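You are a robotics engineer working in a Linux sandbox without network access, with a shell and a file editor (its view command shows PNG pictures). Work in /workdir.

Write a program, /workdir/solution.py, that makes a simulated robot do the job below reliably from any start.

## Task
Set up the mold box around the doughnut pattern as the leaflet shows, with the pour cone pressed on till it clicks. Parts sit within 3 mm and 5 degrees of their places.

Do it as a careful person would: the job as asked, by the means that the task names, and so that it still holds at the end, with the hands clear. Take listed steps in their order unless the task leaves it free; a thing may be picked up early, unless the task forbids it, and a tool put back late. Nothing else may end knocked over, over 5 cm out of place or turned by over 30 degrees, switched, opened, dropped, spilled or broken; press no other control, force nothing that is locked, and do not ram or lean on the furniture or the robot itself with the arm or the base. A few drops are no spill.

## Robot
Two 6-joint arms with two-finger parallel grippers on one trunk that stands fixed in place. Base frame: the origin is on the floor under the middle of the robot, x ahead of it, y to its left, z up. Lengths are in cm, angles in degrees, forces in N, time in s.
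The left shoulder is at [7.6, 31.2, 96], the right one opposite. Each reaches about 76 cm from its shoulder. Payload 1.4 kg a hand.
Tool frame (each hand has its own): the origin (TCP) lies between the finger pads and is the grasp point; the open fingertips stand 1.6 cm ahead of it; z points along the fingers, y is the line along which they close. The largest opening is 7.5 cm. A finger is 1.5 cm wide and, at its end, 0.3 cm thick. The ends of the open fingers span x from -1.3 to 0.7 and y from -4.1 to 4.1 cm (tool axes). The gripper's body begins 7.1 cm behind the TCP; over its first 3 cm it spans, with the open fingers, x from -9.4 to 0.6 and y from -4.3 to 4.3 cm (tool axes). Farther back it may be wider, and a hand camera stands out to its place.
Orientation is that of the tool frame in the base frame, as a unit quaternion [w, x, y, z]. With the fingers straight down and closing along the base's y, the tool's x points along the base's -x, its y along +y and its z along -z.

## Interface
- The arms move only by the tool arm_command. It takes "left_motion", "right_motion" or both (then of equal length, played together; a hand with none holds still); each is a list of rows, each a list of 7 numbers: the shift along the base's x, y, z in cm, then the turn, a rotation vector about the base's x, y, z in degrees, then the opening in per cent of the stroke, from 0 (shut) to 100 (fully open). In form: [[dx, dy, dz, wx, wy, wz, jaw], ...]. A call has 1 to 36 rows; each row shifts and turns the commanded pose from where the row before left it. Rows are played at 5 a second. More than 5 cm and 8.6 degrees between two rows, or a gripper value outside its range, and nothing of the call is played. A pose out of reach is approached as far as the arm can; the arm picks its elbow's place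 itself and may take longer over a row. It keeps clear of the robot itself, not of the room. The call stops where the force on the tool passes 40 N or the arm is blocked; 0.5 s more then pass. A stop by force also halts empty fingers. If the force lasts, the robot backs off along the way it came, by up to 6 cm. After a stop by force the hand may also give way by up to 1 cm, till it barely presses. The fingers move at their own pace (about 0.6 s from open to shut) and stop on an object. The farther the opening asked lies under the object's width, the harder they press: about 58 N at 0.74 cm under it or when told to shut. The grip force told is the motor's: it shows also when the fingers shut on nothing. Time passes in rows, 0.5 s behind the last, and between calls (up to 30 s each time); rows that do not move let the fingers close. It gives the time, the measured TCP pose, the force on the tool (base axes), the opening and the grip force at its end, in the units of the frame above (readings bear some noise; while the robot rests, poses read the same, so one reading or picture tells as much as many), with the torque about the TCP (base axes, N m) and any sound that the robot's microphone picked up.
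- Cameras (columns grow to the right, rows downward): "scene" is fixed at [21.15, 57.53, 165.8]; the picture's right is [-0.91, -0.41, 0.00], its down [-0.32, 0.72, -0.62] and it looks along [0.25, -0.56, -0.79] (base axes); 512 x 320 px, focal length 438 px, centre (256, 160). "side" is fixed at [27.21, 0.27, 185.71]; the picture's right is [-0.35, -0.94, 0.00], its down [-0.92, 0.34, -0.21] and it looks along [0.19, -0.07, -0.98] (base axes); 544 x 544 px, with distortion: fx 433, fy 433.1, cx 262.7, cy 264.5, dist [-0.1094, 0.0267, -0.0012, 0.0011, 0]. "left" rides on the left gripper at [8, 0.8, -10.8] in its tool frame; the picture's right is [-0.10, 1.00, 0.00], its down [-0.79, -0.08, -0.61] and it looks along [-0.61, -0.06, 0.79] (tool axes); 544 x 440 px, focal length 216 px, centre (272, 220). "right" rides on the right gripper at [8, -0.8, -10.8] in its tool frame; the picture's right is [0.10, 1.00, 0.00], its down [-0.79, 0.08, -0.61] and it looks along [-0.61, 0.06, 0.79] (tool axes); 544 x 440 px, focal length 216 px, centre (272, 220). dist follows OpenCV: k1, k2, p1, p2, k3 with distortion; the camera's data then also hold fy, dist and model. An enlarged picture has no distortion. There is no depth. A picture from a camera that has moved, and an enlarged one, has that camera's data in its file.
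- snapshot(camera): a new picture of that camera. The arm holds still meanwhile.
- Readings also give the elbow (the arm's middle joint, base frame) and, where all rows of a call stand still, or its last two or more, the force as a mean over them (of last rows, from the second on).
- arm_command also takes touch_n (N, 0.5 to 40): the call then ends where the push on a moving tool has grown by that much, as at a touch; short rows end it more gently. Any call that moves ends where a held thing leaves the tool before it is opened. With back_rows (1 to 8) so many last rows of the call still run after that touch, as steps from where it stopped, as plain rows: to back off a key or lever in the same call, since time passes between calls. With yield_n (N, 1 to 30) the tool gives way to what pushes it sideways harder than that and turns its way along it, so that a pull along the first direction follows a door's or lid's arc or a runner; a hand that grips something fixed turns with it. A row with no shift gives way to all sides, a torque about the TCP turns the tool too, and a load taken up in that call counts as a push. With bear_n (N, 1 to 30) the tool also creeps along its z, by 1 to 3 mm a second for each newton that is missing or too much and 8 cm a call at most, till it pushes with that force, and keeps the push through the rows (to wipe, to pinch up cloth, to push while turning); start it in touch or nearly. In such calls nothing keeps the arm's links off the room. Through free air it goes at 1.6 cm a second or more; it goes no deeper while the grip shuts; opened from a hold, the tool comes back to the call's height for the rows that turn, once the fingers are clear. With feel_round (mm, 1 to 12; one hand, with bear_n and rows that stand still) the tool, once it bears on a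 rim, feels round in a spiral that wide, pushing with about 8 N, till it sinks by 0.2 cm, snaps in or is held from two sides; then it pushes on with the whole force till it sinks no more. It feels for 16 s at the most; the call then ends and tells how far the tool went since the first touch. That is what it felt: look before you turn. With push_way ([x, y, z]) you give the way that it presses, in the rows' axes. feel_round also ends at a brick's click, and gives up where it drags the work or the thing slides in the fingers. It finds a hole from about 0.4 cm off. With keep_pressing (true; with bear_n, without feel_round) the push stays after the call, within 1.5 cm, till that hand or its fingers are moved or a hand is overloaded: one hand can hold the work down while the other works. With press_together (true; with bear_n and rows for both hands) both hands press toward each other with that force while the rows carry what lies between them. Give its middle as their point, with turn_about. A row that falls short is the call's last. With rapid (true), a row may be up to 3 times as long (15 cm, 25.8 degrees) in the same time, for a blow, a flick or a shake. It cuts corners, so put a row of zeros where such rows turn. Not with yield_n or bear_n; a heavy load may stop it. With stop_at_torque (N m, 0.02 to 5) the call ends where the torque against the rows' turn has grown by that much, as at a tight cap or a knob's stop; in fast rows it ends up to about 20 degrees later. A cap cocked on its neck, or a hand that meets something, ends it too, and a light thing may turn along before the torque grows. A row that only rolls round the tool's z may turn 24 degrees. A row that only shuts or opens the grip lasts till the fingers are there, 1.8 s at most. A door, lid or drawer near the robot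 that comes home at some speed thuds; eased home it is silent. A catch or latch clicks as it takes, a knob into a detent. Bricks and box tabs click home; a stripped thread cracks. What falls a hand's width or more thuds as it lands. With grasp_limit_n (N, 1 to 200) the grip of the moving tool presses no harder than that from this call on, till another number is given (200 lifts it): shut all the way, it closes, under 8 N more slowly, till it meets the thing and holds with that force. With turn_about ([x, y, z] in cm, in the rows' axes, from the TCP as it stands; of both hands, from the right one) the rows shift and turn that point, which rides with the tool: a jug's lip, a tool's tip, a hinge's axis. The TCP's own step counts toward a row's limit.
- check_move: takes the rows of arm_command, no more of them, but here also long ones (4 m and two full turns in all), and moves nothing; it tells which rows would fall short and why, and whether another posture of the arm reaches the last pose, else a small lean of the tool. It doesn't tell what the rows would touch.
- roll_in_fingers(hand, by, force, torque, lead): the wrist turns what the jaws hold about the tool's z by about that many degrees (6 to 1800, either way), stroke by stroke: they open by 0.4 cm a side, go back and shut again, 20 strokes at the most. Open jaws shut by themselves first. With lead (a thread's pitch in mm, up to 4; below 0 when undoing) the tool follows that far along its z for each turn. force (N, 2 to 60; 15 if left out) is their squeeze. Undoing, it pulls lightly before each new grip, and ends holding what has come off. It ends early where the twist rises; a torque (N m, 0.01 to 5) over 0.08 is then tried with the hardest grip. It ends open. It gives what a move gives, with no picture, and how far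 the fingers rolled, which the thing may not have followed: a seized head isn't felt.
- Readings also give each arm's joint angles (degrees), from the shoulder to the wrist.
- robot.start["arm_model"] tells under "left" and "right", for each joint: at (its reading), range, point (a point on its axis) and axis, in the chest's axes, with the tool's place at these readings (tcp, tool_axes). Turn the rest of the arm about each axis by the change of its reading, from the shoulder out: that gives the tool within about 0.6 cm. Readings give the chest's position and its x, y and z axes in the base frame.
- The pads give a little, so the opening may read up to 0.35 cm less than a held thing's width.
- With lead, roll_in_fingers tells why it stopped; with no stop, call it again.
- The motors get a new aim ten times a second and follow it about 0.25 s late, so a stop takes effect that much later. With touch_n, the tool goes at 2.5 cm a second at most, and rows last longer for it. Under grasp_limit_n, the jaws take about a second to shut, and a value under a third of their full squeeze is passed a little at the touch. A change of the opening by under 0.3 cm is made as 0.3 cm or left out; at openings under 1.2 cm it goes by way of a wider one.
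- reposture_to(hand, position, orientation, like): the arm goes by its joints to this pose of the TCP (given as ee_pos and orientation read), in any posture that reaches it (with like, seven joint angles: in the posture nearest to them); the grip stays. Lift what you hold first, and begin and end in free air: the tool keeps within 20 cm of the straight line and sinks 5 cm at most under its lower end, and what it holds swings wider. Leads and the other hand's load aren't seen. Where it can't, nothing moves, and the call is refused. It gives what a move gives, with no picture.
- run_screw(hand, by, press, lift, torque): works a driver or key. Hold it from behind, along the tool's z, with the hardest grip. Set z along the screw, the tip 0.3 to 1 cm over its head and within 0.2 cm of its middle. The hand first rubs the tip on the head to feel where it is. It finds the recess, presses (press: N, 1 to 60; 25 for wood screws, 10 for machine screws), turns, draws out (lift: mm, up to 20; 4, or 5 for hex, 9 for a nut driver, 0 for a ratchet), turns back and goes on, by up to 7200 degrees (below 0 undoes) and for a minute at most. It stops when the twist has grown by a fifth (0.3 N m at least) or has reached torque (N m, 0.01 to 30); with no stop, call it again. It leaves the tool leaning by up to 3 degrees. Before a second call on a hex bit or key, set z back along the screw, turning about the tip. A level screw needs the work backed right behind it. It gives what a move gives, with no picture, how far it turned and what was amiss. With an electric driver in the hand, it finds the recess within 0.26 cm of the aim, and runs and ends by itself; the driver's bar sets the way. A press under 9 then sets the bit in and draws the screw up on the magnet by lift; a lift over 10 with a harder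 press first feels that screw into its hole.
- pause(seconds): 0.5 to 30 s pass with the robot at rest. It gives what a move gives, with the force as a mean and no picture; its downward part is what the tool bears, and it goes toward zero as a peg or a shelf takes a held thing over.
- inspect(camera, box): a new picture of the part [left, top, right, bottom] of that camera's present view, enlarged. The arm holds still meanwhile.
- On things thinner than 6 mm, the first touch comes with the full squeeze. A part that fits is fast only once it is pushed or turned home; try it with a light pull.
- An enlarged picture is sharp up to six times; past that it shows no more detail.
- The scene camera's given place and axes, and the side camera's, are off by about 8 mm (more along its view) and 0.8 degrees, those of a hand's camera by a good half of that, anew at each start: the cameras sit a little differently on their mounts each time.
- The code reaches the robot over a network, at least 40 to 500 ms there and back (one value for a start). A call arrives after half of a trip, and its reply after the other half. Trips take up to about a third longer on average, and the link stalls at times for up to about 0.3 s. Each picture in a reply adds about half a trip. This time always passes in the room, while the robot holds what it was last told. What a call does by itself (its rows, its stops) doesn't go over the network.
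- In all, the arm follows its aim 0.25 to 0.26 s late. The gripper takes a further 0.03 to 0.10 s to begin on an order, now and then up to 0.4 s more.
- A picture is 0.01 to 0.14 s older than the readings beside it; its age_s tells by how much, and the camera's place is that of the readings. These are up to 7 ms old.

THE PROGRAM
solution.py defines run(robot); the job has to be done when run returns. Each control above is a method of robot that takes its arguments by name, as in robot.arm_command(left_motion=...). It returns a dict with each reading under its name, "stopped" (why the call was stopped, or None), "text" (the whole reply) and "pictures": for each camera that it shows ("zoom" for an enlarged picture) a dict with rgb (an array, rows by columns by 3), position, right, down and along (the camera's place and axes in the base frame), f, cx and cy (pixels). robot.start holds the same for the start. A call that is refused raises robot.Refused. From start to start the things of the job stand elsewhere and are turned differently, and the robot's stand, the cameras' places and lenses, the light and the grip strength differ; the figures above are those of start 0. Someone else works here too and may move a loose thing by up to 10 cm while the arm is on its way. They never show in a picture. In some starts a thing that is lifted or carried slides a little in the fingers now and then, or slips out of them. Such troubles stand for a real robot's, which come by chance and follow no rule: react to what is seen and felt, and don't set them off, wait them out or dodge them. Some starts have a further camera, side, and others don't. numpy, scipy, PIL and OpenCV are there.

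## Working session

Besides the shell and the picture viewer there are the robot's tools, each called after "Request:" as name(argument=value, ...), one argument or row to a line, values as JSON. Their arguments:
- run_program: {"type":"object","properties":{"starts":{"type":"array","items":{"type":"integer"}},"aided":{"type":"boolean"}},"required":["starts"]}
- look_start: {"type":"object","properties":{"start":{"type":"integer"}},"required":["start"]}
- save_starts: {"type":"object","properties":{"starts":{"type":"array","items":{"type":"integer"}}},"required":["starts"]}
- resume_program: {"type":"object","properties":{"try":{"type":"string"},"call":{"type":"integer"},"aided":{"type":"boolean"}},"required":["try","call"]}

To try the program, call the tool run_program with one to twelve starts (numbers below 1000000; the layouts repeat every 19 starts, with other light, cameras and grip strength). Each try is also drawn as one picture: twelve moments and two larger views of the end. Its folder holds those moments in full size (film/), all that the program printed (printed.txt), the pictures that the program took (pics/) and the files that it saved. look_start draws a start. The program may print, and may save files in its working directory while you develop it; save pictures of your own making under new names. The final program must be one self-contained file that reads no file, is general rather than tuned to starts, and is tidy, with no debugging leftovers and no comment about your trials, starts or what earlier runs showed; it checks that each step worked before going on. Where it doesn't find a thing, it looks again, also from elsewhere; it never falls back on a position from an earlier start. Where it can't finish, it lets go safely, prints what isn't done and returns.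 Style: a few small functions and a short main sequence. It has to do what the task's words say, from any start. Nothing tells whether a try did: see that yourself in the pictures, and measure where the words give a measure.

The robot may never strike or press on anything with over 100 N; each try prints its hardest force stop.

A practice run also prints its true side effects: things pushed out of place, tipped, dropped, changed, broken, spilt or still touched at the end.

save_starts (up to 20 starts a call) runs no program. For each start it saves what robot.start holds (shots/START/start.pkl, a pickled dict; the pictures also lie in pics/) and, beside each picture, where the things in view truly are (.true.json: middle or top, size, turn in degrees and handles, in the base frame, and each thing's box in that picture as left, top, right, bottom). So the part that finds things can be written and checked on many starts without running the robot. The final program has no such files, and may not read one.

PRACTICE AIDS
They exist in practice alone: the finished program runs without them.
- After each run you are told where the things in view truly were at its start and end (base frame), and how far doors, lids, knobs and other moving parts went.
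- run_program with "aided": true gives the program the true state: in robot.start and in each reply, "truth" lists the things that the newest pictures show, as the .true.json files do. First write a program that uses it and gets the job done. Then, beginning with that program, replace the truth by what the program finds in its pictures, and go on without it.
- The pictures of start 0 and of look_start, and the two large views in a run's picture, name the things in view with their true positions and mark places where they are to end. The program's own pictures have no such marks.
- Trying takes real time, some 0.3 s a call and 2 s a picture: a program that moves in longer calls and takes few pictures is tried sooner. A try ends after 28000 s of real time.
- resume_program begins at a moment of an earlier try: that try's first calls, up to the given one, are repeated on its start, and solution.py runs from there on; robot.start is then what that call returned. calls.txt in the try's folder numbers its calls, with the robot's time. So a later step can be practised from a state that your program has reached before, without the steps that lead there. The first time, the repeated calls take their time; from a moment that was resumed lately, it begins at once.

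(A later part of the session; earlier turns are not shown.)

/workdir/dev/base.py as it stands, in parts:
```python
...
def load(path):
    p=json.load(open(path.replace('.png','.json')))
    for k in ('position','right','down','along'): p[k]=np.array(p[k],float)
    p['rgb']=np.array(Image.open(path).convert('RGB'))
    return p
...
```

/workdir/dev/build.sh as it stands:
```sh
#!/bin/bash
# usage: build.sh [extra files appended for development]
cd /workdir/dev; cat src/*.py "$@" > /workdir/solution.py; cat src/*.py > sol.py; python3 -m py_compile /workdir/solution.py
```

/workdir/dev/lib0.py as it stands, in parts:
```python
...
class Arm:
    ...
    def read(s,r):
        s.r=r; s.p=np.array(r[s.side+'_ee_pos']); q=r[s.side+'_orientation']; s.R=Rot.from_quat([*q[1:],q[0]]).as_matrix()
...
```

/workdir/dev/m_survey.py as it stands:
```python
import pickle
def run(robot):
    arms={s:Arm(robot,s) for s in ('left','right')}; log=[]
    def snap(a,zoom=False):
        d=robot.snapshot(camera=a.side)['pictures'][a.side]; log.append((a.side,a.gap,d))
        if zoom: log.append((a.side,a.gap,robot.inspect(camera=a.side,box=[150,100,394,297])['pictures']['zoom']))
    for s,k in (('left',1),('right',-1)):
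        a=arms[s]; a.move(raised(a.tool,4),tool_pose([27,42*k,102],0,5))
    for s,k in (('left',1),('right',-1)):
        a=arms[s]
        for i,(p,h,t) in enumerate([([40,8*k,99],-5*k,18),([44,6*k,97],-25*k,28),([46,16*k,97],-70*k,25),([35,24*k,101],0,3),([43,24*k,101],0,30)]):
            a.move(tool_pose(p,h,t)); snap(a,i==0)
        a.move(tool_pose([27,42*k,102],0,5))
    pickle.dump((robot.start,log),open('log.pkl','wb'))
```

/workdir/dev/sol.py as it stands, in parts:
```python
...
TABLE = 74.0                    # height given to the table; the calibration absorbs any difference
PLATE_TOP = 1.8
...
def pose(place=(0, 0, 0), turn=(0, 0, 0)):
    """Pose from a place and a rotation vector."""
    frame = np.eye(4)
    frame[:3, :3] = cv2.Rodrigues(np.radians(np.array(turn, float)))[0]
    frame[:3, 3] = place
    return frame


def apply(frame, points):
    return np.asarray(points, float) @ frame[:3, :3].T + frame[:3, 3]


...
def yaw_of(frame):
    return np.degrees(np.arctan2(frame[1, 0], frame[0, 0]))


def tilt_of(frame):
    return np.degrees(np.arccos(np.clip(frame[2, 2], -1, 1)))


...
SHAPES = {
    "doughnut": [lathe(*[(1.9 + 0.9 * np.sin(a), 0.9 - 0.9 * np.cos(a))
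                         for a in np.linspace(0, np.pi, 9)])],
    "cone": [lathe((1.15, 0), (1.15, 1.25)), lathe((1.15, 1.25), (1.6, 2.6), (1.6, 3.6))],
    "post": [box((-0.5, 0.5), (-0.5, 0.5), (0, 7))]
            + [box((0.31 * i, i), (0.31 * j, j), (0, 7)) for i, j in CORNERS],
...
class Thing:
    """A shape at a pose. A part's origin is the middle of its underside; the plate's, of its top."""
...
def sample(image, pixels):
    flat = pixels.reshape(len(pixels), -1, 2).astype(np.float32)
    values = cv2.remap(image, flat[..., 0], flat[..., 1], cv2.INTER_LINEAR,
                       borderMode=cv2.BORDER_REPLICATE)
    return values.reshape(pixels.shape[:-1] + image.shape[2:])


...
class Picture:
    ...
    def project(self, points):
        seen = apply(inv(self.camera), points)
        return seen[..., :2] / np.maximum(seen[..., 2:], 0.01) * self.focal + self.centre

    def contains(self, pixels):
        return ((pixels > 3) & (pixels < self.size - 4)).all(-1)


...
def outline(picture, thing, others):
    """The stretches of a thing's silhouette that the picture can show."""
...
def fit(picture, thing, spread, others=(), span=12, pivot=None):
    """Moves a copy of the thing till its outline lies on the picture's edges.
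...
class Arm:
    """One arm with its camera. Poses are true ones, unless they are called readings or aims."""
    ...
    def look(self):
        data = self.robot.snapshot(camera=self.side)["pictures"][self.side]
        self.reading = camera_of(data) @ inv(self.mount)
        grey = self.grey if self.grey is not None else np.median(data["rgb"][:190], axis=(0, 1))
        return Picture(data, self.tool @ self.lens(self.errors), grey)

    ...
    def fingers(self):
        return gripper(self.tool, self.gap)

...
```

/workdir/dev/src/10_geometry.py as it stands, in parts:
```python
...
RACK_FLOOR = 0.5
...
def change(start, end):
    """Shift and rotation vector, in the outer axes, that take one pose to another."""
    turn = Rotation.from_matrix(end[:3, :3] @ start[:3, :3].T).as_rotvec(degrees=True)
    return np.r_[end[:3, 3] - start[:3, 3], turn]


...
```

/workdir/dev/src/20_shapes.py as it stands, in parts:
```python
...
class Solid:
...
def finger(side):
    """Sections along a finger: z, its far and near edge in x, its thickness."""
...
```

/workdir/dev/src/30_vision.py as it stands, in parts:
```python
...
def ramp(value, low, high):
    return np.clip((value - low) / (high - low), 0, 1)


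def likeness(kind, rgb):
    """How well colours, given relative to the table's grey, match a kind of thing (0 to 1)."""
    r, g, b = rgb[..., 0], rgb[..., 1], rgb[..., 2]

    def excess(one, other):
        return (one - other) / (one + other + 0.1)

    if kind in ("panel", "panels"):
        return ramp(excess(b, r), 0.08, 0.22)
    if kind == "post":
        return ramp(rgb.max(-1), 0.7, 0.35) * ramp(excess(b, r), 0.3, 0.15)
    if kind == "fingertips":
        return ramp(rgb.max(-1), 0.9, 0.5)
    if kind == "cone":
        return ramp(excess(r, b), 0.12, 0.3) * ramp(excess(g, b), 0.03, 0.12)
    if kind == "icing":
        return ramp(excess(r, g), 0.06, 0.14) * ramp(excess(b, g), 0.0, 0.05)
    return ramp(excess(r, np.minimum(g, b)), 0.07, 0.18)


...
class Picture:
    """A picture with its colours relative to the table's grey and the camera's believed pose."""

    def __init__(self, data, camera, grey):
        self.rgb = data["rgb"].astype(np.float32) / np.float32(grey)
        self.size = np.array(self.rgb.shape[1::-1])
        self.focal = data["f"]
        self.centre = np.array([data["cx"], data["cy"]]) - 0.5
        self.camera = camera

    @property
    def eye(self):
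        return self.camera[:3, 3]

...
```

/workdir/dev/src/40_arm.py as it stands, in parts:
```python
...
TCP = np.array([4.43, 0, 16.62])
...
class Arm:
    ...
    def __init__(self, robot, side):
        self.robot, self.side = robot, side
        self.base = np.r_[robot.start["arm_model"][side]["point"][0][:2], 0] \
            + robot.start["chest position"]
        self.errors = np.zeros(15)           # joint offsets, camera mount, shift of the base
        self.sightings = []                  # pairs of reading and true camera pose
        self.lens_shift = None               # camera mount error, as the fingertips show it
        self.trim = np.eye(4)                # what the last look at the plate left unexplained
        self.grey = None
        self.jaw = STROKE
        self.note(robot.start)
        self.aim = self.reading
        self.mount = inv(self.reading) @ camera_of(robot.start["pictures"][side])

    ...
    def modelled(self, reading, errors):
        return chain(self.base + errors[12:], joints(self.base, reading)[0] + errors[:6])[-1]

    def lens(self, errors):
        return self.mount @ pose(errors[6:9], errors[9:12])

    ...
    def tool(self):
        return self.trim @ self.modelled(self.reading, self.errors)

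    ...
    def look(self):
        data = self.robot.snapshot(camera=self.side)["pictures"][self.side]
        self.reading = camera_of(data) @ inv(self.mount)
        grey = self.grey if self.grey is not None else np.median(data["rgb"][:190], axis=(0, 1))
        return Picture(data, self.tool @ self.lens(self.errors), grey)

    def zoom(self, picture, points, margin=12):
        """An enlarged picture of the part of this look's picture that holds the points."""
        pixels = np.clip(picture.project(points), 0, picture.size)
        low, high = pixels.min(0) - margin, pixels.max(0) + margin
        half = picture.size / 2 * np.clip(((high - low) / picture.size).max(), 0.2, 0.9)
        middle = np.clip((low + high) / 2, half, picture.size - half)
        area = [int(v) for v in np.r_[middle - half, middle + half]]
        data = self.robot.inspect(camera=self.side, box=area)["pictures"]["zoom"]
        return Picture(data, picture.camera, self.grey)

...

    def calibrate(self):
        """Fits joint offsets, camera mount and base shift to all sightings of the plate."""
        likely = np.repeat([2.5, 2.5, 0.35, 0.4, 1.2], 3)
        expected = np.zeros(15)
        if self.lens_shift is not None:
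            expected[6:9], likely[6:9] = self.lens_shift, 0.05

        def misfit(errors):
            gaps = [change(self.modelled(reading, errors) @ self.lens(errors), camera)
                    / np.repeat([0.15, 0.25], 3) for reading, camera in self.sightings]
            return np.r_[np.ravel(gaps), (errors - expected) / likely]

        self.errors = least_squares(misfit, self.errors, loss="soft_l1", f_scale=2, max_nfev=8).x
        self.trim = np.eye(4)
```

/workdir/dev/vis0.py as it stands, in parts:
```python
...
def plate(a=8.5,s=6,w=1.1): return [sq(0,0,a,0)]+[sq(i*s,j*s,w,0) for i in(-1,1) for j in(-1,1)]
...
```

View /workdir/pics/sv2.png

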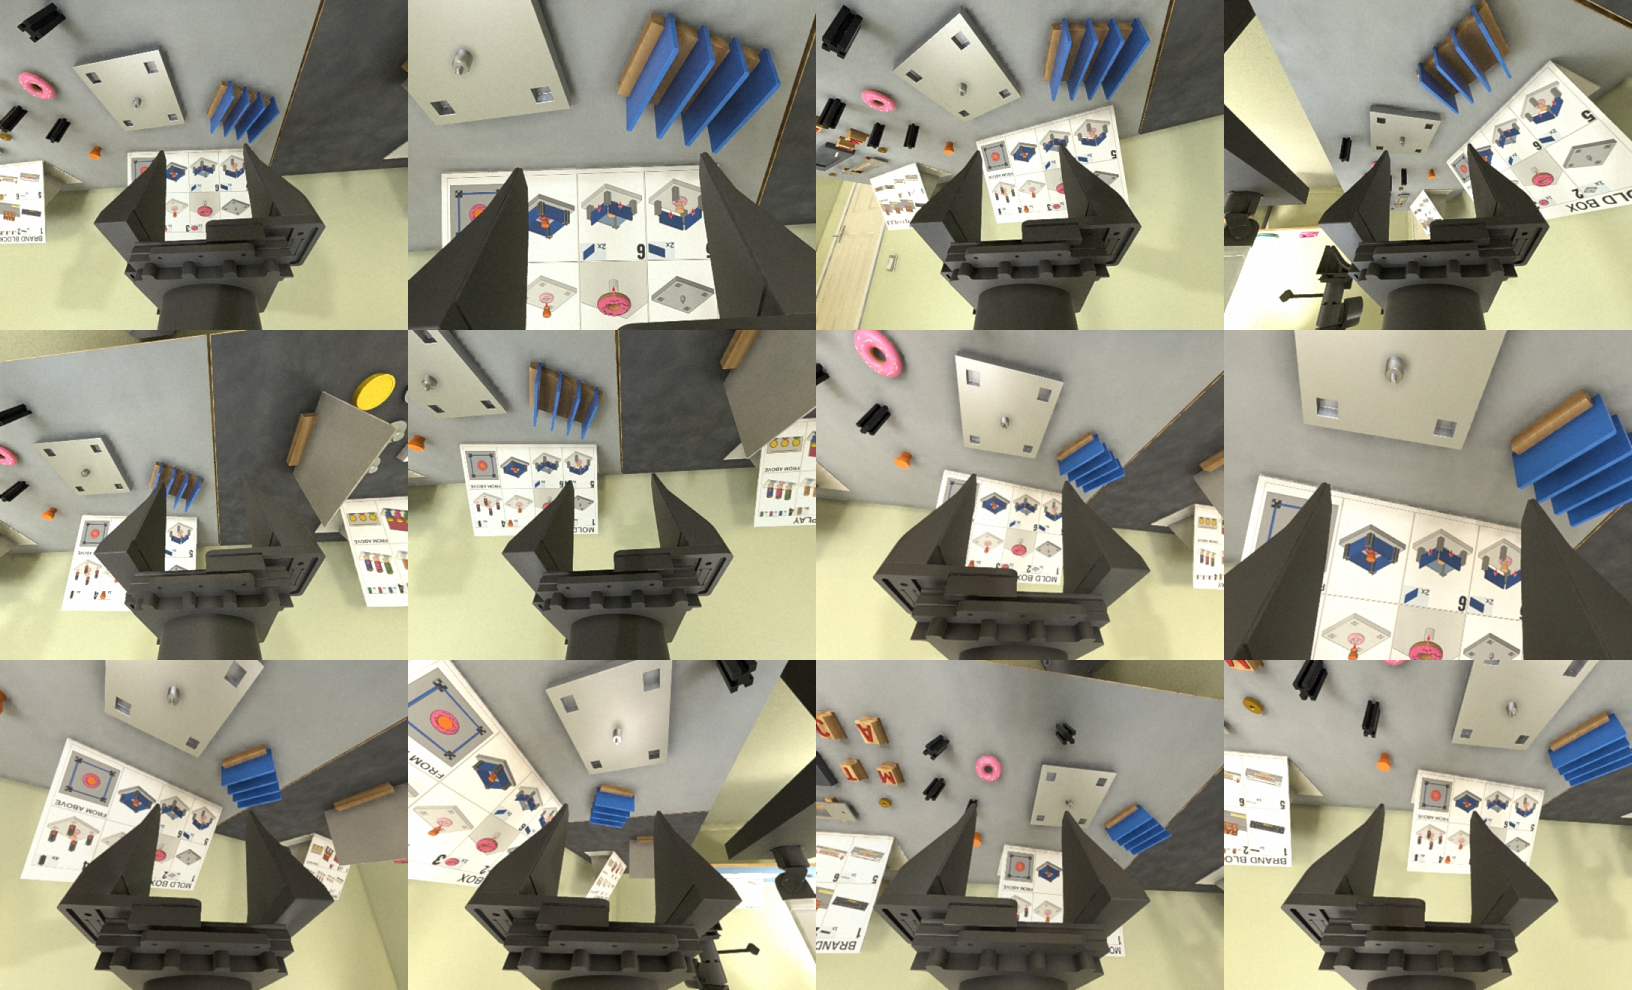

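```bash
cd /workdir/dev; cat > src/50_finding.py <<'E'
# ---------------------------------------------------------------- finding things

CELL = 0.25
GRID = np.stack(np.meshgrid(np.arange(22, 92, CELL), np.arange(-55, 55, CELL), indexing="ij"), -1)


def plan_view(picture, image, height, hidden_by=()):
    """An image of the picture laid onto the level at this height, and where that level is seen."""
    points = np.dstack([GRID, np.full(GRID.shape[:2], TABLE + height)])
    pixels = picture.project(points)
    seen = picture.contains(pixels)
    for thing in hidden_by:
        shadow = np.zeros(image.shape[:2], np.float32)
        for solid in thing.shape:
            corners = np.clip(picture.project(apply(thing.pose, solid.corners)), -9e3, 9e3)
            cv2.fillConvexPoly(shadow, cv2.convexHull(corners.astype(np.int32)), 1)
        seen &= sample(cv2.dilate(shadow, np.ones((9, 9))), pixels) < 0.1
    return sample(image, pixels), seen


def peaks(score, count, apart):
    """The highest cells of a plan view, as (score, x, y), at least so many cm apart."""
    score, found = score.copy(), []
    for _ in range(count):
        cell = np.unravel_index(np.argmax(score), score.shape)
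        found.append((score[cell], *GRID[cell]))
        score[norm(GRID - GRID[cell], axis=2) < apart] = -np.inf
    return found


def plate_guesses(picture, hand):
    """Plate poses whose rim and sockets line up with the directions of the picture's edges."""
    view, seen = plan_view(picture, picture.rgb, PLATE_TOP, hand)
    view = cv2.GaussianBlur(view, (0, 0), 0.7)
    slope = cv2.Sobel(view, -1, 0, 1) + 1j * cv2.Sobel(view, -1, 1, 0)
    field = (slope ** 2).sum(2) / ((np.abs(slope) ** 2).sum(2) + 0.06) * seen
    field = [cv2.GaussianBlur(np.float32(part), (0, 0), 1.5) for part in (field.real, field.imag)]
    sides = [(solid.corners[:, :2].mean(0), np.ptp(solid.corners[:, 0]) / 2)
             for solid in SHAPES["plate"]]
    rim = np.array([(complex(*middle) + normal * half * (1 + 1j * t), normal)
                    for middle, half in sides for normal in (1, 1j, -1, -1j)
                    for t in np.linspace(-0.9, 0.9, 30 if half > 2 else 5)])
    guesses = []
    for yaw, scale in itertools.product(range(-45, 45, 5), (0.92, 1, 1.08)):
        places, normals = (rim * np.exp(1j * np.radians(yaw))).T
        cells = np.rint(np.c_[places.real, places.imag] * scale / CELL).astype(int) + 54
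        kernel = np.zeros((109, 109), complex)
        np.add.at(kernel, tuple(cells.T), normals ** 2)
        score = cv2.filter2D(field[0], -1, kernel.real) + cv2.filter2D(field[1], -1, kernel.imag)
        value, x, y = peaks(score, 1, 0)[0]
        guesses.append((value, x, y, yaw, scale))
    poses = []
    for _, x, y, yaw, scale in sorted(guesses, reverse=True)[:5]:
        place = picture.eye + (np.array([x, y, TABLE + PLATE_TOP]) - picture.eye) / scale
        poses.append(pose(place, Z * yaw))
    return poses
E
cat > off.py <<'E'
import pickle, numpy as np, cv2, json, glob, time
from sol import *
np.set_printoptions(precision=2,suppress=True,linewidth=200)
class Fake:
    def __init__(s,start): s.start=start; s.next=None
    def snapshot(s,camera): return {'pictures':{camera:s.next}}
def survey(n):
    st,log=pickle.load(open(f'/workdir/runs/007_start{n}/log.pkl','rb')); return Fake(st),log
def truth(n):
    out={}
    for f in glob.glob(f'/workdir/shots/{n}/pics/*.true.json'):
        d=json.load(open(f)); d=d if isinstance(d,list) else d.get('things',d)
        for t in d: out[(t['name'],tuple(t.get('middle',t.get('top'))))]=t
    return list(out.values())
def draw(pic,things,others=(),scale=1,cols=((255,0,0),(0,255,0),(255,255,0),(0,255,255))):
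    im=np.clip(pic.rgb*130,0,255).astype(np.uint8)
    im=cv2.resize(im,None,fx=scale,fy=scale,interpolation=cv2.INTER_CUBIC)
    for k,t in enumerate(things):
        P,N=outline(pic,t,others)
        for u in (pic.project(P)+.5)*scale-.5: cv2.circle(im,tuple(int(v) for v in np.round(u*16)),10,cols[k%len(cols)],-1,cv2.LINE_AA,4)
    return im
def sheet(ims,name,cols=4,size=None):
    if size: ims=[cv2.resize(i,size,interpolation=cv2.INTER_AREA) for i in ims]
    h=max(i.shape[0] for i in ims); w=max(i.shape[1] for i in ims)
    M=np.zeros((h*((len(ims)+cols-1)//cols),w*cols,3),np.uint8)
    for k,i in enumerate(ims): M[k//cols*h:k//cols*h+i.shape[0],k%cols*w:k%cols*w+i.shape[1]]=i
    cv2.imwrite('/workdir/pics/'+name+'.png',M[...,::-1])
E
cat > t6.py <<'E'
from off import *
ims=[]
for n in (2,6,7,10,13,18):
    R,log=survey(n); arms={s:Arm(R,s) for s in('left','right')}
    for i,(s,gap,d) in enumerate(log):
        if d['f']>350 or i%6 not in (0,2): continue
        a=arms[s]; R.next=d; p=a.look(); t=time.time()
        G=plate_guesses(p,a.fingers()); t1=time.time()
        F=[fit(p,Thing('plate',g),[1,1,1.5,4,4,4],a.fingers(),span=12) for g in G]
        b=max(F,key=lambda f:f.count)
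        print(n,s,i,b.place,round(yaw_of(b.pose),1),round(tilt_of(b.pose),1),[round(f.support,2) for f in F],round(t1-t,2),round(time.time()-t1,2))
        ims.append(draw(p,[b]))
sheet(ims[:12],'a',4,(408,330)); sheet(ims[12:],'b',4,(408,330))
E
./build.sh m_survey.py; python3 t6.py; cat /workdir/shots/2/pics/000_scene.true.json | head -c 900
```

```text
2 left 0 [47.82 -7.88 74.35] -0.7 3.1 [np.float32(1.0), np.float32(0.81), np.float32(1.0), np.float32(0.81), np.float32(0.8)] 0.75 0.17
2 left 2 [48.19 -8.32 74.62] -0.5 2.7 [np.float32(0.99), np.float32(0.86), np.float32(0.99), np.float32(0.81), np.float32(0.86)] 0.67 0.18
2 right 6 [ 47.46 -10.08  76.73] -0.9 0.7 [np.float32(1.0), np.float32(1.0), np.float32(1.0), np.float32(1.0), np.float32(1.0)] 0.67 0.29
2 right 8 [ 47.34 -10.06  76.64] -1.1 0.5 [np.float32(1.0), np.float32(1.0), np.float32(0.57), np.float32(0.58), np.float32(0.55)] 0.67 0.18
6 left 0 [58.69  1.8  75.94] 5.2 1.0 [np.float32(0.96), np.float32(0.96), np.float32(0.95), np.float32(0.95), np.float32(0.96)] 0.68 0.14
6 left 2 [58.45  1.02 75.83] 5.0 2.0 [np.float32(0.97), np.float32(0.82), np.float32(0.97), np.float32(0.75), np.float32(0.97)] 0.65 0.19
6 right 6 [59.22  2.11 77.76] -2.5 4.4 [np.float32(0.96), np.float32(0.96), np.float32(0.73), np.float32(0.74), np.float32(0.61)] 0.76 0.12
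6 right 8 [58.83  2.24 77.85] -2.4 4.6 [np.float32(0.96), np.float32(0.96), np.float32(0.96), np.float32(0.96), np.float32(0.96)] 0.7 0.15
7 left 0 [48.46  5.14 76.44] -0.9 0.8 [np.float32(1.0), np.float32(1.0), np.float32(1.0), np.float32(1.0), np.float32(0.91)] 0.67 0.27
7 left 2 [48.54  5.15 76.58] -0.7 1.0 [np.float32(1.0), np.float32(1.0), np.float32(1.0), np.float32(1.0), np.float32(1.0)] 0.66 0.24
7 right 6 [49.37  5.22 77.06] -3.6 1.3 [np.float32(0.99), np.float32(0.99), np.float32(0.99), np.float32(0.99), np.float32(0.98)] 0.67 0.18
7 right 8 [48.81  5.64 77.28] -3.9 0.7 [np.float32(0.98), np.float32(0.98), np.float32(0.98), np.float32(0.98), np.float32(0.52)] 0.65 0.2
10 left 0 [53.68  4.55 77.68] -0.9 3.3 [np.float32(1.0), np.float32(1.0), np.float32(1.0), np.float32(0.59), np.float32(0.54)] 0.66 0.19
10 left 2 [53.95  4.85 77.64] -0.6 3.5 [np.float32(1.0), np.float32(1.0), np.float32(1.0), np.float32(1.0), np.float32(0.91)] 0.65 0.19
10 right 6 [54.44  5.56 76.94] -1.2 3.0 [np.float32(0.96), np.float32(0.96), np.float32(0.96), np.float32(0.96), np.float32(0.96)] 0.69 0.18
10 right 8 [54.33  5.75 77.01] -1.7 2.8 [np.float32(0.97), np.float32(0.97), np.float32(0.97), np.float32(0.97), np.float32(0.97)] 0.7 0.18
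13 left 0 [53.07  4.23 76.8 ] 0.3 3.3 [np.float32(1.0), np.float32(1.0), np.float32(1.0), np.float32(1.0), np.float32(1.0)] 0.68 0.14
13 left 2 [53.36  4.35 76.87] -0.2 3.5 [np.float32(1.0), np.float32(1.0), np.float32(1.0), np.float32(1.0), np.float32(1.0)] 0.64 0.38
13 right 6 [52.92  7.78 77.65] 3.9 3.6 [np.float32(0.96), np.float32(0.96), np.float32(0.96), np.float32(0.96), np.float32(0.71)] 0.67 0.15
13 right 8 [53.22  7.26 77.73] 3.4 4.1 [np.float32(0.97), np.float32(0.97), np.float32(0.97), np.float32(0.97), np.float32(0.56)] 0.67 0.16
18 left 0 [ 58.97 -10.59  77.62] 1.5 2.7 [np.float32(0.97), np.float32(0.97), np.float32(0.97), np.float32(0.68), np.float32(0.68)] 0.68 0.14
18 left 2 [ 58.79 -10.74  77.81] 1.5 3.0 [np.float32(0.95), np.float32(0.95), np.float32(0.66), np.float32(0.6), np.float32(0.61)] 0.66 0.15
18 right 6 [57.58 -7.81 75.83] -0.3 4.3 [np.float32(1.0), np.float32(1.0), np.float32(1.0), np.float32(0.86), np.float32(1.0)] 0.66 0.14
18 right 8 [57.73 -7.73 76.06] 0.4 4.1 [np.float32(1.0), np.float32(1.0), np.float32(0.7), np.float32(0.74), np.float32(1.0)] 0.69 0.19
{"time_s": 0.0, "things": [{"name": "doughnut pattern", "centre": [42.0, -29.6, 74.9], "size": [5.6, 5.6, 1.8], "yaw": 135.0, "tilt": 0, "foot_top_z": [74.0, 75.8], "box": [268, 152, 289, 168]}, {"name": "corner post", "centre": [51.9, -33.7, 77.5], "size": [2.0, 2.0, 7.0], "yaw": 177.0, "tilt": 0, "foot_top_z": [74.0, 81.0], "box": [241, 129, 250, 153]}, {"name": "corner post", "centre": [37.6, -38.8, 77.5], "size": [2.0, 2.0, 7.0], "yaw": -33.0, "tilt": 0, "foot_top_z": [74.0, 81.0], "box": [292, 122, 302, 147]}, {"name": "corner post", "centre": [32.7, -15.4, 77.5], "size": [2.0, 2.0, 7.0], "yaw": 12.0, "tilt": 0, "foot_top_z": [74.0, 81.0], "box": [305, 176, 316, 192]}, {"name": "corner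 post", "centre": [46.7, -41.2, 77.5], "size": [2.0, 2.0, 7.0], "yaw": -86.0, "tilt": 0, "foot_top_z": [74.0, 81.0], "box": [263, 116, 271, 139]}, {"name": "mold panel", "centre": [57.7, 17.6, 77.3], "
```

```bash
cd /workdir/dev; cat > t7.py <<'E'
from off import *
ims=[]
for n in (2,6,7,10,13,18):
    R,log=survey(n); arms={s:Arm(R,s) for s in('left','right')}
    for i,(s,gap,d) in enumerate(log):
        if d['f']<350: continue
        a=arms[s]; R.next=log[i-1][2]; p=a.look(); z=Picture(d,p.camera,np.median(R.next['rgb'][:190],axis=(0,1)))
        sh=[Solid(so.corners+Y*k*gap/2) for k in (1,-1) for so in finger(k)[:2]]
        t=Thing('fingertips',a.tool,sh)
        rest=[Thing('palm',a.tool,[Solid(so.corners+Y*k*gap/2) for k in (1,-1) for so in finger(k)[2:]])]
        f=fit(z,t,[.4,.4,.4,.4,.4,.4],rest,span=24)
        print(n,s,gap,(inv(a.tool)@f.pose)[:3,3],change(np.eye(4),inv(a.tool)@f.pose)[3:],round(float(f.support),2), a.mount[:3,3])
        ims.append(draw(z,[f],rest)[100:400])
sheet(ims[:9],'a',3)
E
python3 t7.py
```

```text
2 left 7.49 [-0.5  -0.19  0.48] [-0.07  0.   -0.06] 0.62 [  7.94   0.68 -10.73]
2 right 7.49 [ 0.28  0.05 -0.86] [0.05 0.03 0.04] 0.59 [  7.95  -0.77 -10.8 ]
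6 left 7.5 [-0.05  0.33  0.47] [-0.08  0.02  0.01] 0.58 [  8.06   0.86 -10.75]
6 right 7.5 [0.15 0.22 0.11] [-0.05 -0.02  0.1 ] 0.57 [  7.98  -0.81 -10.79]
7 left 7.49 [-0.33 -0.18 -0.24] [ 0.11  0.09 -0.17] 0.61 [  7.92   0.8  -10.75]
7 right 7.49 [-0.27  0.13 -0.8 ] [-0.09  0.04  0.15] 0.64 [  7.98  -0.76 -10.78]
10 left 7.5 [ 0.14  0.61 -0.56] [ 0.09  0.02 -0.01] 0.66 [  7.87   0.76 -10.79]
10 right 7.5 [0.17 0.03 0.  ] [ 0.02 -0.02 -0.09] 0.5 [  7.99  -0.73 -10.77]
13 left 7.5 [-0.08  0.64 -0.13] [ 0.04  0.06 -0.11] 0.66 [  7.89   0.83 -10.75]
13 right 7.5 [ 0.23  0.44 -0.29] [-0.02 -0.    0.03] 0.59 [  8.    -0.78 -10.79]
18 left 7.49 [-0.2   0.05  0.17] [ 0.01  0.07 -0.07] 0.61 [  8.09   0.82 -10.76]
18 right 7.49 [-0.75  0.04 -0.36] [-0.08  0.02  0.03] 0.65 [  7.96  -0.78 -10.79]
```

View /workdir/pics/a.png

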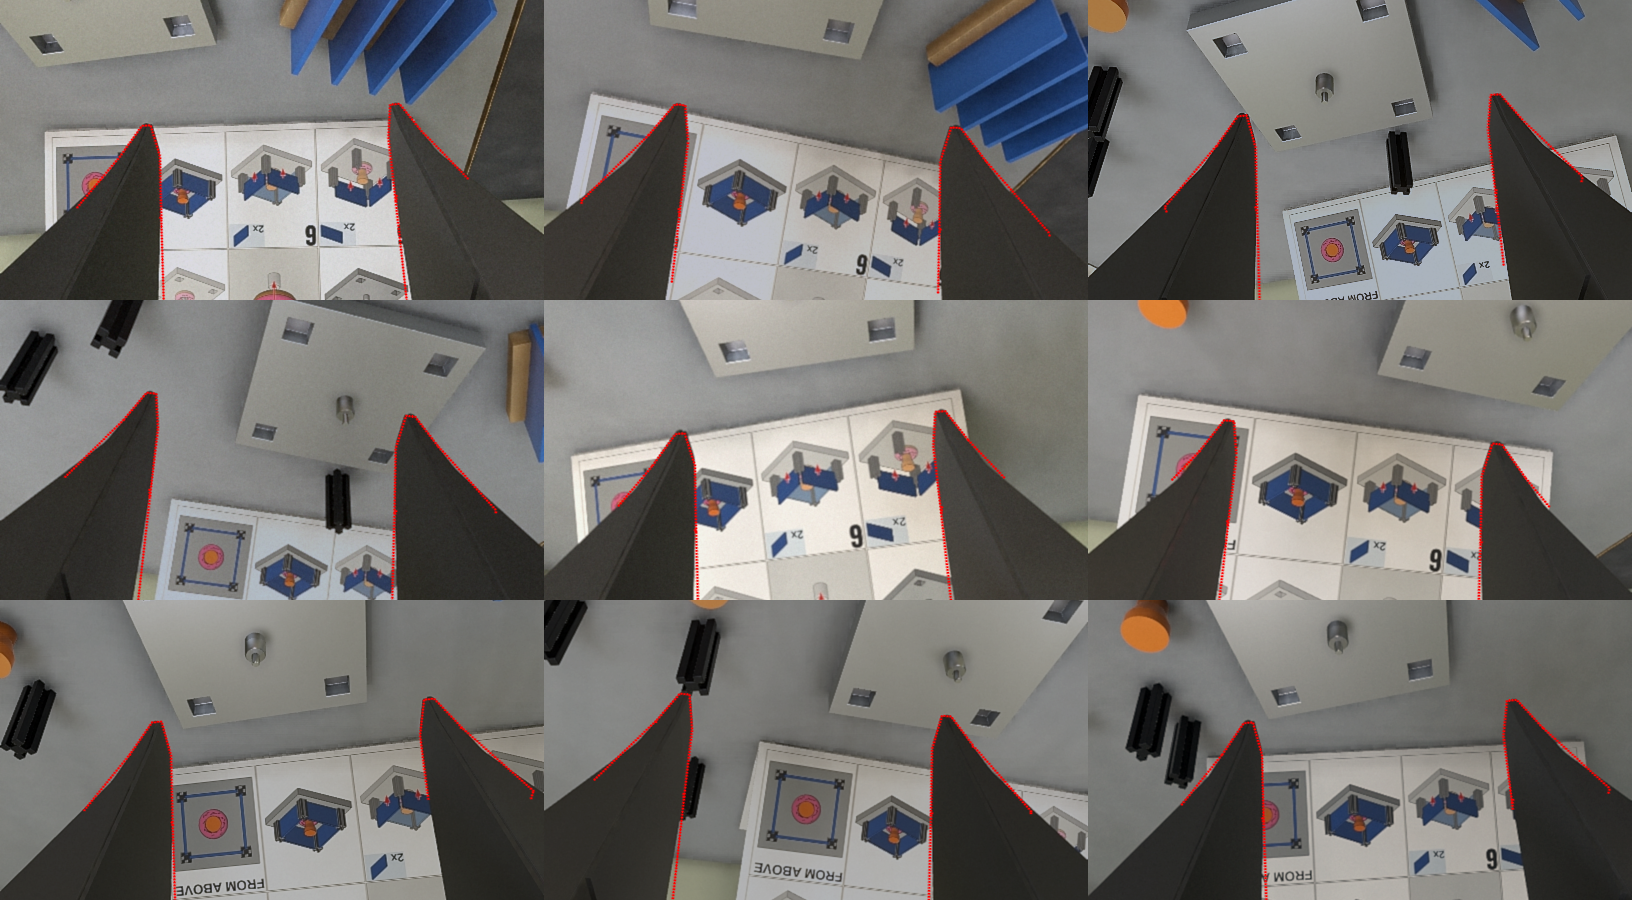

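```bash
cd /workdir/dev; python3 - <<'E'
import re
s=open('src/40_arm.py').read()
s=s.replace("""        self.lens_shift = None               # camera mount error, as the fingertips show it
""","""        self.tcp_seen = None                 # the TCP in camera axes, as the fingertips show it
""")
old=s[s.index("    def calibrate(self):"):]
new='''    def see_fingertips(self, picture):
        tips, roots = ([Solid(solid.corners + Y * side * self.gap / 2) for side in (1, -1)
                        for solid in finger(side)[part]] for part in (slice(2), slice(2, 4)))
        tips, roots = Thing("fingertips", self.tool, tips), Thing("palm", self.tool, roots)
        tips = fit(self.zoom(picture, tips.corners(), 20), tips, [0.4] * 6, [roots], span=24)
        if tips.support > 0.35:
            self.tcp_seen = apply(inv(picture.camera), tips.place)

    def calibrate(self):
        """Fits joint offsets, camera mount and base shift to the plate's and the fingertips' looks."""
        likely = np.r_[5, [2.5] * 5, [0.35] * 3, [0.4] * 3, 2.5, 2.5, 1.2]

        def misfit(errors):
            gaps = [change(self.modelled(reading, errors) @ self.lens(errors), camera)
                    / np.repeat([0.15, 0.25], 3) for reading, camera in self.sightings]
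            if self.tcp_seen is not None:
                gaps.append((inv(self.lens(errors))[:3, 3] - self.tcp_seen) / 0.05)
            return np.concatenate(gaps + [errors / likely])

        self.errors = least_squares(misfit, self.errors, loss="soft_l1", f_scale=2, max_nfev=8).x
        self.trim = np.eye(4)

'''
s=s.replace(old,new)
open('src/40_arm.py','w').write(s)
E
cat >> src/50_finding.py <<'E'


def find_plate(picture, hand):
    fits = [fit(picture, Thing("plate", guess), [1, 1, 1.5, 4, 4, 4], hand)
            for guess in plate_guesses(picture, hand)]
    best = max(fits, key=lambda plate: plate.count * plate.support)
    return best if best.support > 0.85 and best.count > 70 else None


def table_grey(picture, plate):
    angles = np.radians(np.arange(0, 360, 3))
    ring = [(r * np.cos(a), r * np.sin(a), -PLATE_TOP) for r in (12.5, 15) for a in angles]
    pixels = picture.project(apply(plate.pose, ring))
    return np.median(sample(picture.rgb, pixels[picture.contains(pixels)]), 0)


def agreement(pictures, measure, heights):
    """Plan view of how well all pictures, at all these heights, bear out a measure of colour."""
    total, count = 0, 0
    for picture in pictures:
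        image = np.float32(measure(picture.rgb))
        for height in heights:
            view, seen = plan_view(picture, image, height, picture.hand)
            total, count = total + view * seen, count + seen
    return np.float32(total / (count + 0.3 * len(heights)))


def standing(kind, x, y, yaw=0):
    return Thing(kind, pose([x, y, TABLE + (RACK_FLOOR if kind == "panel" else 0)], Z * yaw))
E
python3 - <<'E'
s=open('/workdir/dev/src/30_vision.py').read()
s=s.replace("def __init__(self, data, camera, grey):","def __init__(self, data, camera, grey, hand):").replace("""        self.camera = camera

""","""        self.camera, self.hand = camera, hand

""")
open('/workdir/dev/src/30_vision.py','w').write(s)
s=open('/workdir/dev/src/40_arm.py').read()
s=s.replace("return Picture(data, self.tool @ self.lens(self.errors), grey)","return Picture(data, self.tool @ self.lens(self.errors), grey, self.fingers())").replace("return Picture(data, picture.camera, self.grey)","return Picture(data, picture.camera, self.grey, picture.hand)")
open('/workdir/dev/src/40_arm.py','w').write(s)
E
cat >> off.py <<'E'
def truth(n):
    out={}
    for f in glob.glob(f'/workdir/shots/{n}/pics/*.true.json'):
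        for t in json.load(open(f))['things']: out[(t['name'],tuple(t['centre']))]=t
    return list(out.values())
Fake.inspect=lambda s,camera,box:{'pictures':{'zoom':s.zoom}}
E
cat > t8.py <<'E'
from off import *
out={}
for n in (2,6,7,10,13,18):
    R,log=survey(n); arms={s:Arm(R,s) for s in('left','right')}; plate=None
    for i,(s,gap,d) in enumerate(log):
        if d['f']>350: continue
        a=arms[s]; R.next=d; p=a.look(); t=time.time()
        if not a.sightings:
            f=find_plate(p,p.hand)
            if plate is None: plate=Thing('plate',pose([*f.place[:2],TABLE+PLATE_TOP],Z*yaw_of(f.pose)))
            a.grey=table_grey(p,f)*np.median(d['rgb'][:190],axis=(0,1)); R.zoom=log[i+1][2]; a.see_fingertips(p)
        else:
            f=fit(p,plate,[.5,.5,.5,1.5,1.5,1.5],p.hand,span=12,pivot=p.camera)
        cam=plate.pose@inv(f.pose)@p.camera
        ok=f.support>.85 and f.count>70
        if ok: a.sightings.append((a.reading,cam)); a.calibrate()
        print(n,s,i,round(float(f.support),2),int(f.count),change(p.camera,cam),change(a.tool@a.lens(a.errors),cam),round(time.time()-t,2))
    pics=[]
    for s,gap,d in log:
        if d['f']<350: R.next=d; pics.append(arms[s].look())
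    for a in arms.values(): print('   ',a.errors,a.grey)
    out[n]=(plate,pics,{s:(a.errors,a.grey) for s,a in arms.items()})
pickle.dump(out,open('cal.pkl','wb'))
E
./build.sh m_survey.py; python3 t8.py | cut -c1-170
```

```text
2 left 0 1.0 205 [-1.19  1.25  0.03 -2.28 -2.11  0.04] [-0.    0.   -0.01 -0.02 -0.01 -0.  ] 1.01
2 left 2 0.99 226 [-0.23  0.04 -0.05  0.25  0.18 -0.08] [-0.1   0.02 -0.02  0.13  0.06 -0.06] 0.08
2 left 3 0.96 125 [ 0.01  0.15  0.14  1.22 -0.38  0.27] [-0.02  0.05  0.01  0.25 -0.07  0.17] 0.1
2 left 4 0.95 159 [ 0.21 -0.07 -0.   -0.17 -0.41  0.02] [ 0.11 -0.07  0.   -0.17 -0.31  0.01] 0.11
2 left 5 0.95 139 [-0.04 -0.04  0.03 -0.27 -0.11 -0.09] [-0.04 -0.03  0.03 -0.19 -0.08 -0.07] 0.1
2 right 6 1.0 236 [ 0.3   1.79 -0.96  0.65 -0.1   0.21] [ 0.01  0.01  0.01  0.    0.   -0.01] 1.01
2 right 8 1.0 195 [-0.02 -0.12 -0.04 -0.27 -0.19  0.09] [-0.02 -0.04 -0.03 -0.08 -0.03  0.06] 0.09
2 right 9 1.0 250 [ 0.01 -0.25  0.06  0.68  0.15 -0.23] [ 0.02 -0.07  0.1   0.16  0.06 -0.12] 0.12
2 right 10 1.0 156 [ 0.05  0.18 -0.    0.55 -0.23  0.01] [ 0.1   0.1   0.01  0.34 -0.19  0.03] 0.11
2 right 11 1.0 185 [-0.17  0.1  -0.06  0.46 -0.17  0.21] [-0.12  0.05 -0.01  0.34 -0.12  0.16] 0.1
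    [-0.74 -0.05 -0.28 -3.27 -0.04 -0.92  0.16  0.07 -0.69  0.75 -0.16 -0.1  -1.27  2.09 -0.18] [159.58 161.38 151.69]
    [-0.9   0.59  0.04 -1.04 -1.02 -0.81 -0.08 -0.37  0.82 -0.27  0.08 -0.01 -0.76  2.    0.22] [169.09 166.27 154.21]
6 left 0 0.96 146 [-0.11 -0.51 -0.12  0.96 -0.2  -0.  ] [-0.   -0.   -0.    0.01 -0.01  0.  ] 0.89
6 left 2 0.97 180 [ 0.19  0.17  0.14  1.02 -0.49  0.06] [ 0.04  0.02  0.06  0.3  -0.01 -0.02] 0.08
6 left 3 0.98 162 [-0.17  0.07  0.14 -0.82 -0.34  0.38] [-0.01  0.01  0.16 -0.18 -0.02  0.21] 0.11
6 left 4 0.99 69 [-0.13 -0.04  0.12 -1.1  -0.02 -0.3 ] [-0.13 -0.04  0.12 -1.1  -0.02 -0.3 ] 0.02
6 left 5 0.9 161 [-0.42 -0.05  0.09 -0.16  0.22 -0.1 ] [-0.14 -0.01  0.06 -0.2   0.14 -0.07] 0.12
6 right 6 0.96 134 [ 2.76 -2.36  0.26 -3.26  3.01  7.6 ] [ 0.84 -0.13  0.13 -0.24  0.07  5.21] 0.91
6 right 8 0.53 94 [ 0.5   0.26 -0.14 -2.06 -0.52  3.42] [ 0.5   0.26 -0.14 -2.06 -0.52  3.42] 0.03
6 right 9 0.79 114 [ 0.32  1.52 -0.22  0.29 -1.54  3.21] [ 0.32  1.52 -0.22  0.29 -1.54  3.21] 0.03
6 right 10 0.78 40 [-0.06  0.13  0.09  0.96 -0.64  2.19] [-0.06  0.13  0.09  0.96 -0.64  2.19] 0.02
6 right 11 0.94 168 [ 0.92  0.78 -0.06 -0.02 -0.74  4.39] [-0.19  0.38 -0.03  0.28 -0.31 -0.24] 0.08
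    [ 4.51  0.05  0.04  0.02  0.22  4.44 -0.27  0.23 -0.38 -0.18 -0.22 -0.06 -1.5  -3.09 -0.31] [214.25 206.   190.89]
    [ 2.01  0.8   1.1   1.4  -0.65 -4.16 -0.32  0.16 -0.01 -0.04  0.4  -0.85  3.33 -1.37  0.55] [183.9  169.71 152.19]
7 left 0 1.0 217 [ 0.37  0.23 -0.44 -0.43  0.7  -0.  ] [ 0.    0.   -0.   -0.01  0.   -0.  ] 0.97
7 left 2 1.0 207 [-0.09 -0.05 -0.03 -0.04  0.33 -0.09] [-0.02 -0.01 -0.01  0.03  0.08 -0.04] 0.07
7 left 3 0.96 207 [ 0.07  0.1   0.02 -0.64  0.43  0.04] [ 0.02  0.03  0.06 -0.17  0.09  0.02] 0.09
7 left 4 1.0 154 [ 0.11 -0.13 -0.09 -0.44 -0.31  0.1 ] [ 0.11 -0.08 -0.04 -0.29 -0.24  0.05] 0.1
7 left 5 1.0 214 [-0.14 -0.07 -0.06 -0.49 -0.03 -0.13] [-0.11 -0.04 -0.01 -0.36 -0.02 -0.09] 0.1
7 right 6 0.99 201 [ 0.48 -1.   -0.83 -0.    1.26  2.73] [ 0.   -0.01  0.    0.03  0.04 -0.12] 0.95
7 right 8 0.98 233 [ 0.04 -0.2  -0.19 -0.2  -0.31  0.07] [ 0.   -0.06 -0.08 -0.08 -0.04  0.11] 0.08
7 right 9 0.96 146 [-0.12 -0.11  0.09  0.6  -0.28 -0.33] [-0.   -0.03  0.11  0.12 -0.01 -0.17] 0.1
7 right 10 0.93 140 [ 0.05  0.12  0.    0.49 -0.51 -0.13] [ 0.09  0.07  0.01  0.29 -0.4  -0.07] 0.11
7 right 11 0.97 186 [-0.14  0.01  0.03  0.18 -0.27  0.06] [-0.1   0.01  0.03  0.14 -0.2   0.05] 0.11
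    [-0.62  0.2   0.66 -0.14  0.79 -0.9   0.16 -0.47 -0.04 -0.28 -0.09 -0.09  1.02  0.46  0.2 ] [143.63 142.25 139.38]
    [-1.55  0.3   0.59 -0.4  -1.95 -3.81 -0.11 -0.72  0.45 -0.09  0.06 -0.06 -0.05  0.4   0.26] [143.94 147.02 146.87]
10 left 0 1.0 185 [ 1.58 -0.66 -0.51  1.25  3.05  0.03] [ 0.01 -0.    0.01  0.    0.02 -0.  ] 1.04
10 left 2 1.0 248 [-0.1  -0.15  0.04 -0.03  0.24 -0.22] [-0.04 -0.05  0.01  0.04  0.04 -0.11] 0.08
10 left 3 0.95 194 [-0.01 -0.04  0.1   0.09 -0.03  0.16] [ 0.   -0.01  0.05  0.01 -0.01  0.12] 0.08
10 left 4 0.99 122 [ 0.17 -0.14 -0.04 -0.19 -0.32 -0.05] [ 0.11 -0.1  -0.01 -0.17 -0.25 -0.05] 0.1
10 left 5 1.0 230 [-0.03 -0.1   0.02 -0.37  0.07 -0.16] [-0.04 -0.07  0.03 -0.27  0.06 -0.12] 0.13
10 right 6 0.96 162 [ 0.89 -1.4  -0.03  0.52  2.96  0.26] [ 0.   -0.    0.    0.01  0.02  0.01] 0.89
10 right 8 0.97 188 [ 0.06 -0.01  0.05 -0.42  0.06  0.11] [ 0.02  0.    0.02 -0.16  0.06  0.07] 0.08
10 right 9 0.95 135 [-0.05 -0.13  0.25 -0.07 -0.31 -0.3 ] [-0.   -0.04  0.17  0.   -0.05 -0.19] 0.09
10 right 10 0.96 105 [ 0.1   0.2   0.02  0.31 -0.2  -0.04] [ 0.1   0.12  0.03  0.2  -0.16 -0.01] 0.12
10 right 11 0.95 201 [-0.06  0.13  0.04  0.28  0.06  0.01] [-0.05  0.09  0.05  0.21  0.05  0.  ] 0.12
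    [-0.72  0.26  1.55  1.31  0.39 -0.93 -0.55 -0.14  0.55  0.2  -0.16  0.01  2.21 -0.02  0.4 ] [183.56 186.28 172.45]
    [-1.53  0.46  0.76  0.7  -2.23 -1.11 -0.07  0.18  0.09  0.23  0.16  0.04  0.58 -0.49  0.22] [188.06 184.41 170.98]
13 left 0 1.0 187 [ 0.35 -1.73 -0.46  3.26  0.67  0.02] [ 0.02  0.02  0.05  0.82 -0.1   0.04] 0.88
13 left 2 1.0 243 [-0.04 -0.11  0.08  0.91  0.2   0.19] [-0.02 -0.06 -0.02  0.06 -0.01 -0.  ] 0.09
13 left 3 0.96 193 [-0.04 -0.12  0.09 -0.04 -0.11  0.25] [ 0.01 -0.04  0.06 -0.01 -0.03  0.17] 0.08
13 left 4 0.95 112 [ 0.09 -0.14 -0.06 -0.22 -0.3  -0.06] [ 0.08 -0.08 -0.02 -0.16 -0.23 -0.05] 0.13
13 left 5 0.97 226 [-0.12 -0.11  0.01 -0.16 -0.01  0.05] [-0.08 -0.07  0.03 -0.13 -0.01  0.04] 0.18
13 right 6 0.96 172 [ 0.89 -1.55 -0.17 -0.99  3.42 -3.62] [ 0.   -0.09  0.05  0.08  0.44 -0.68] 0.92
13 right 8 0.97 193 [-0.05 -0.08 -0.08  0.39  0.87 -0.35] [-0.02  0.02 -0.01 -0.    0.11  0.1 ] 0.08
13 right 9 0.98 139 [ 0.11  0.03  0.07 -0.18  0.1  -0.34] [ 0.05  0.02  0.03 -0.03 -0.01 -0.27] 0.07
13 right 10 0.97 128 [ 0.23  0.09 -0.03  0.07 -0.67 -0.16] [ 0.12  0.07 -0.    0.12 -0.53 -0.11] 0.1
13 right 11 0.99 189 [ 0.14  0.03 -0.02  0.75 -0.1   0.18] [ 0.05  0.02  0.    0.53 -0.06  0.13] 0.11
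    [-0.3  -0.41  1.64  0.94 -2.39  0.13 -0.61 -0.06  0.08  0.09 -0.1   0.05  0.95 -1.75  0.04] [148.54 161.49 169.4 ]
    [-0.38  0.45  1.35  1.75 -0.45  3.37 -0.41 -0.01  0.34  0.1  -0.17  0.    1.21 -1.36  0.4 ] [172.86 164.09 159.58]
18 left 0 0.97 135 [ 0.76 -1.22 -0.26  2.31  1.47  0.03] [ 0.   -0.    0.    0.02  0.    0.  ] 0.91
18 left 2 0.95 146 [ 0.15  0.01 -0.01  0.4  -0.03 -0.15] [ 0.05 -0.01 -0.01  0.14  0.04 -0.08] 0.07
18 left 3 0.95 110 [-0.04 -0.11  0.15 -0.02 -0.12  0.27] [ 0.01 -0.03  0.09 -0.02 -0.03  0.18] 0.07
18 left 4 0.93 96 [ 0.03 -0.21  0.07 -0.44 -0.17 -0.18] [ 0.09 -0.13  0.06 -0.27 -0.14 -0.16] 0.1
18 left 5 0.97 179 [-0.13 -0.15  0.05 -0.1   0.15  0.03] [-0.08 -0.11  0.06 -0.09  0.12  0.02] 0.12
18 right 6 1.0 159 [ 0.46 -1.67 -0.85 -3.84 -1.82  1.87] [ 0.    0.    0.    0.04 -0.09  0.03] 0.9
18 right 8 1.0 222 [-0.17  0.13 -0.02  0.18  0.54  0.09] [-0.05  0.01 -0.03  0.01  0.06  0.04] 0.08
18 right 9 1.0 217 [ 0.06  0.    0.08  0.02  0.03 -0.29] [ 0.03  0.01  0.05  0.02 -0.01 -0.21] 0.08
18 right 10 0.99 108 [ 0.2   0.11 -0.04  0.12 -0.25  0.05] [ 0.1   0.08 -0.02  0.14 -0.18  0.04] 0.13
18 right 11 0.98 185 [-0.03  0.15 -0.05  0.23  0.09  0.15] [-0.03  0.09 -0.    0.16  0.07  0.11] 0.11
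    [ 1.11  0.03  1.26  1.02 -0.91  1.36 -0.04 -0.02 -0.26  0.1  -0.13 -0.03  1.06 -2.44  0.  ] [161.55 159.91 150.33]
    [ 2.53 -0.32  0.9  -0.16  4.01 -0.43  0.05 -0.78 -0.18  0.11 -0.06 -0.13  1.77 -1.96  0.1 ] [194.01 189.42 177.57]
```

```bash
cd /workdir/dev; python3 - <<'E'
s=open('src/40_arm.py').read()
s=s.replace("""self.errors = least_squares(misfit, self.errors, loss="soft_l1", f_scale=2, max_nfev=8).x""","""self.errors = least_squares(misfit, self.errors, method="lm", ftol=1e-4).x""")
open('src/40_arm.py','w').write(s)
E
./build.sh m_survey.py; python3 t8.py | grep -A7 "^6 right 6" | cut -c1-170
cat > t9.py <<'E'
from off import *
C=pickle.load(open('cal.pkl','rb')); ims=[]
H={'post':(1,3.5,6),'cone':(2,3.5),'icing':(1.4,),'panels':(3,5.5)}
for n,(plate,pics,_) in C.items():
    t=time.time(); V={}
    for k,h in H.items():
        a=agreement(pics,lambda c:likeness(k,c),h); V[k]=a
    cl=agreement(pics,lambda c:ramp(np.ptp(c,axis=-1)/(c.max(-1)+.1),.15,.3),(1,2.8))
    im=np.dstack([np.maximum(V['cone'],V['icing']),np.maximum(V['post'],V['cone']*.6),np.maximum(V['panels'],V['icing'])])
    ims+= [np.uint8(im[::-1,::-1]*255), np.uint8(np.dstack([cl]*3)[::-1,::-1]*255)]
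    print(n,time.time()-t)
sheet(ims,'a',4)
E
python3 t9.py
```

```text
6 right 6 0.96 134 [ 2.76 -2.36  0.26 -3.26  3.01  7.6 ] [ 0.01 -0.01  0.01 -0.01  0.01  0.03] 0.84
6 right 8 0.95 170 [-0.04  0.17 -0.03 -0.15  0.42  0.12] [-0.    0.06 -0.02 -0.11  0.12  0.05] 0.07
6 right 9 0.95 137 [ 0.04  0.12  0.15 -0.4  -0.23 -0.09] [ 0.02  0.04  0.06 -0.06 -0.08 -0.1 ] 0.07
6 right 10 0.92 50 [ 0.05  0.02  0.04  0.22 -0.49 -0.01] [ 0.05  0.02  0.04  0.22 -0.49 -0.01] 0.02
6 right 11 0.94 168 [ 0.08  0.15 -0.03  0.58  0.01  0.14] [-0.01  0.09  0.02  0.37  0.01  0.11] 0.08
    [ 4.48  0.04  0.03  0.04  0.2   4.39 -0.26  0.23 -0.38 -0.18 -0.23 -0.04 -1.49 -3.08 -0.32] [214.25 206.   190.89]
    [ 5.18  0.19  1.3   2.18  0.29 -2.59 -0.24  0.25 -0.01  0.38  0.02 -0.02  4.99 -3.01  0.23] [183.9  169.71 152.19]
7 left 0 1.0 217 [ 0.37  0.23 -0.44 -0.43  0.7  -0.  ] [ 0.    0.   -0.   -0.01  0.   -0.  ] 0.92
2 1.8443808555603027
6 1.749706745147705
7 1.6913213729858398
10 1.7618844509124756
13 1.8704478740692139
18 1.6921658515930176
```

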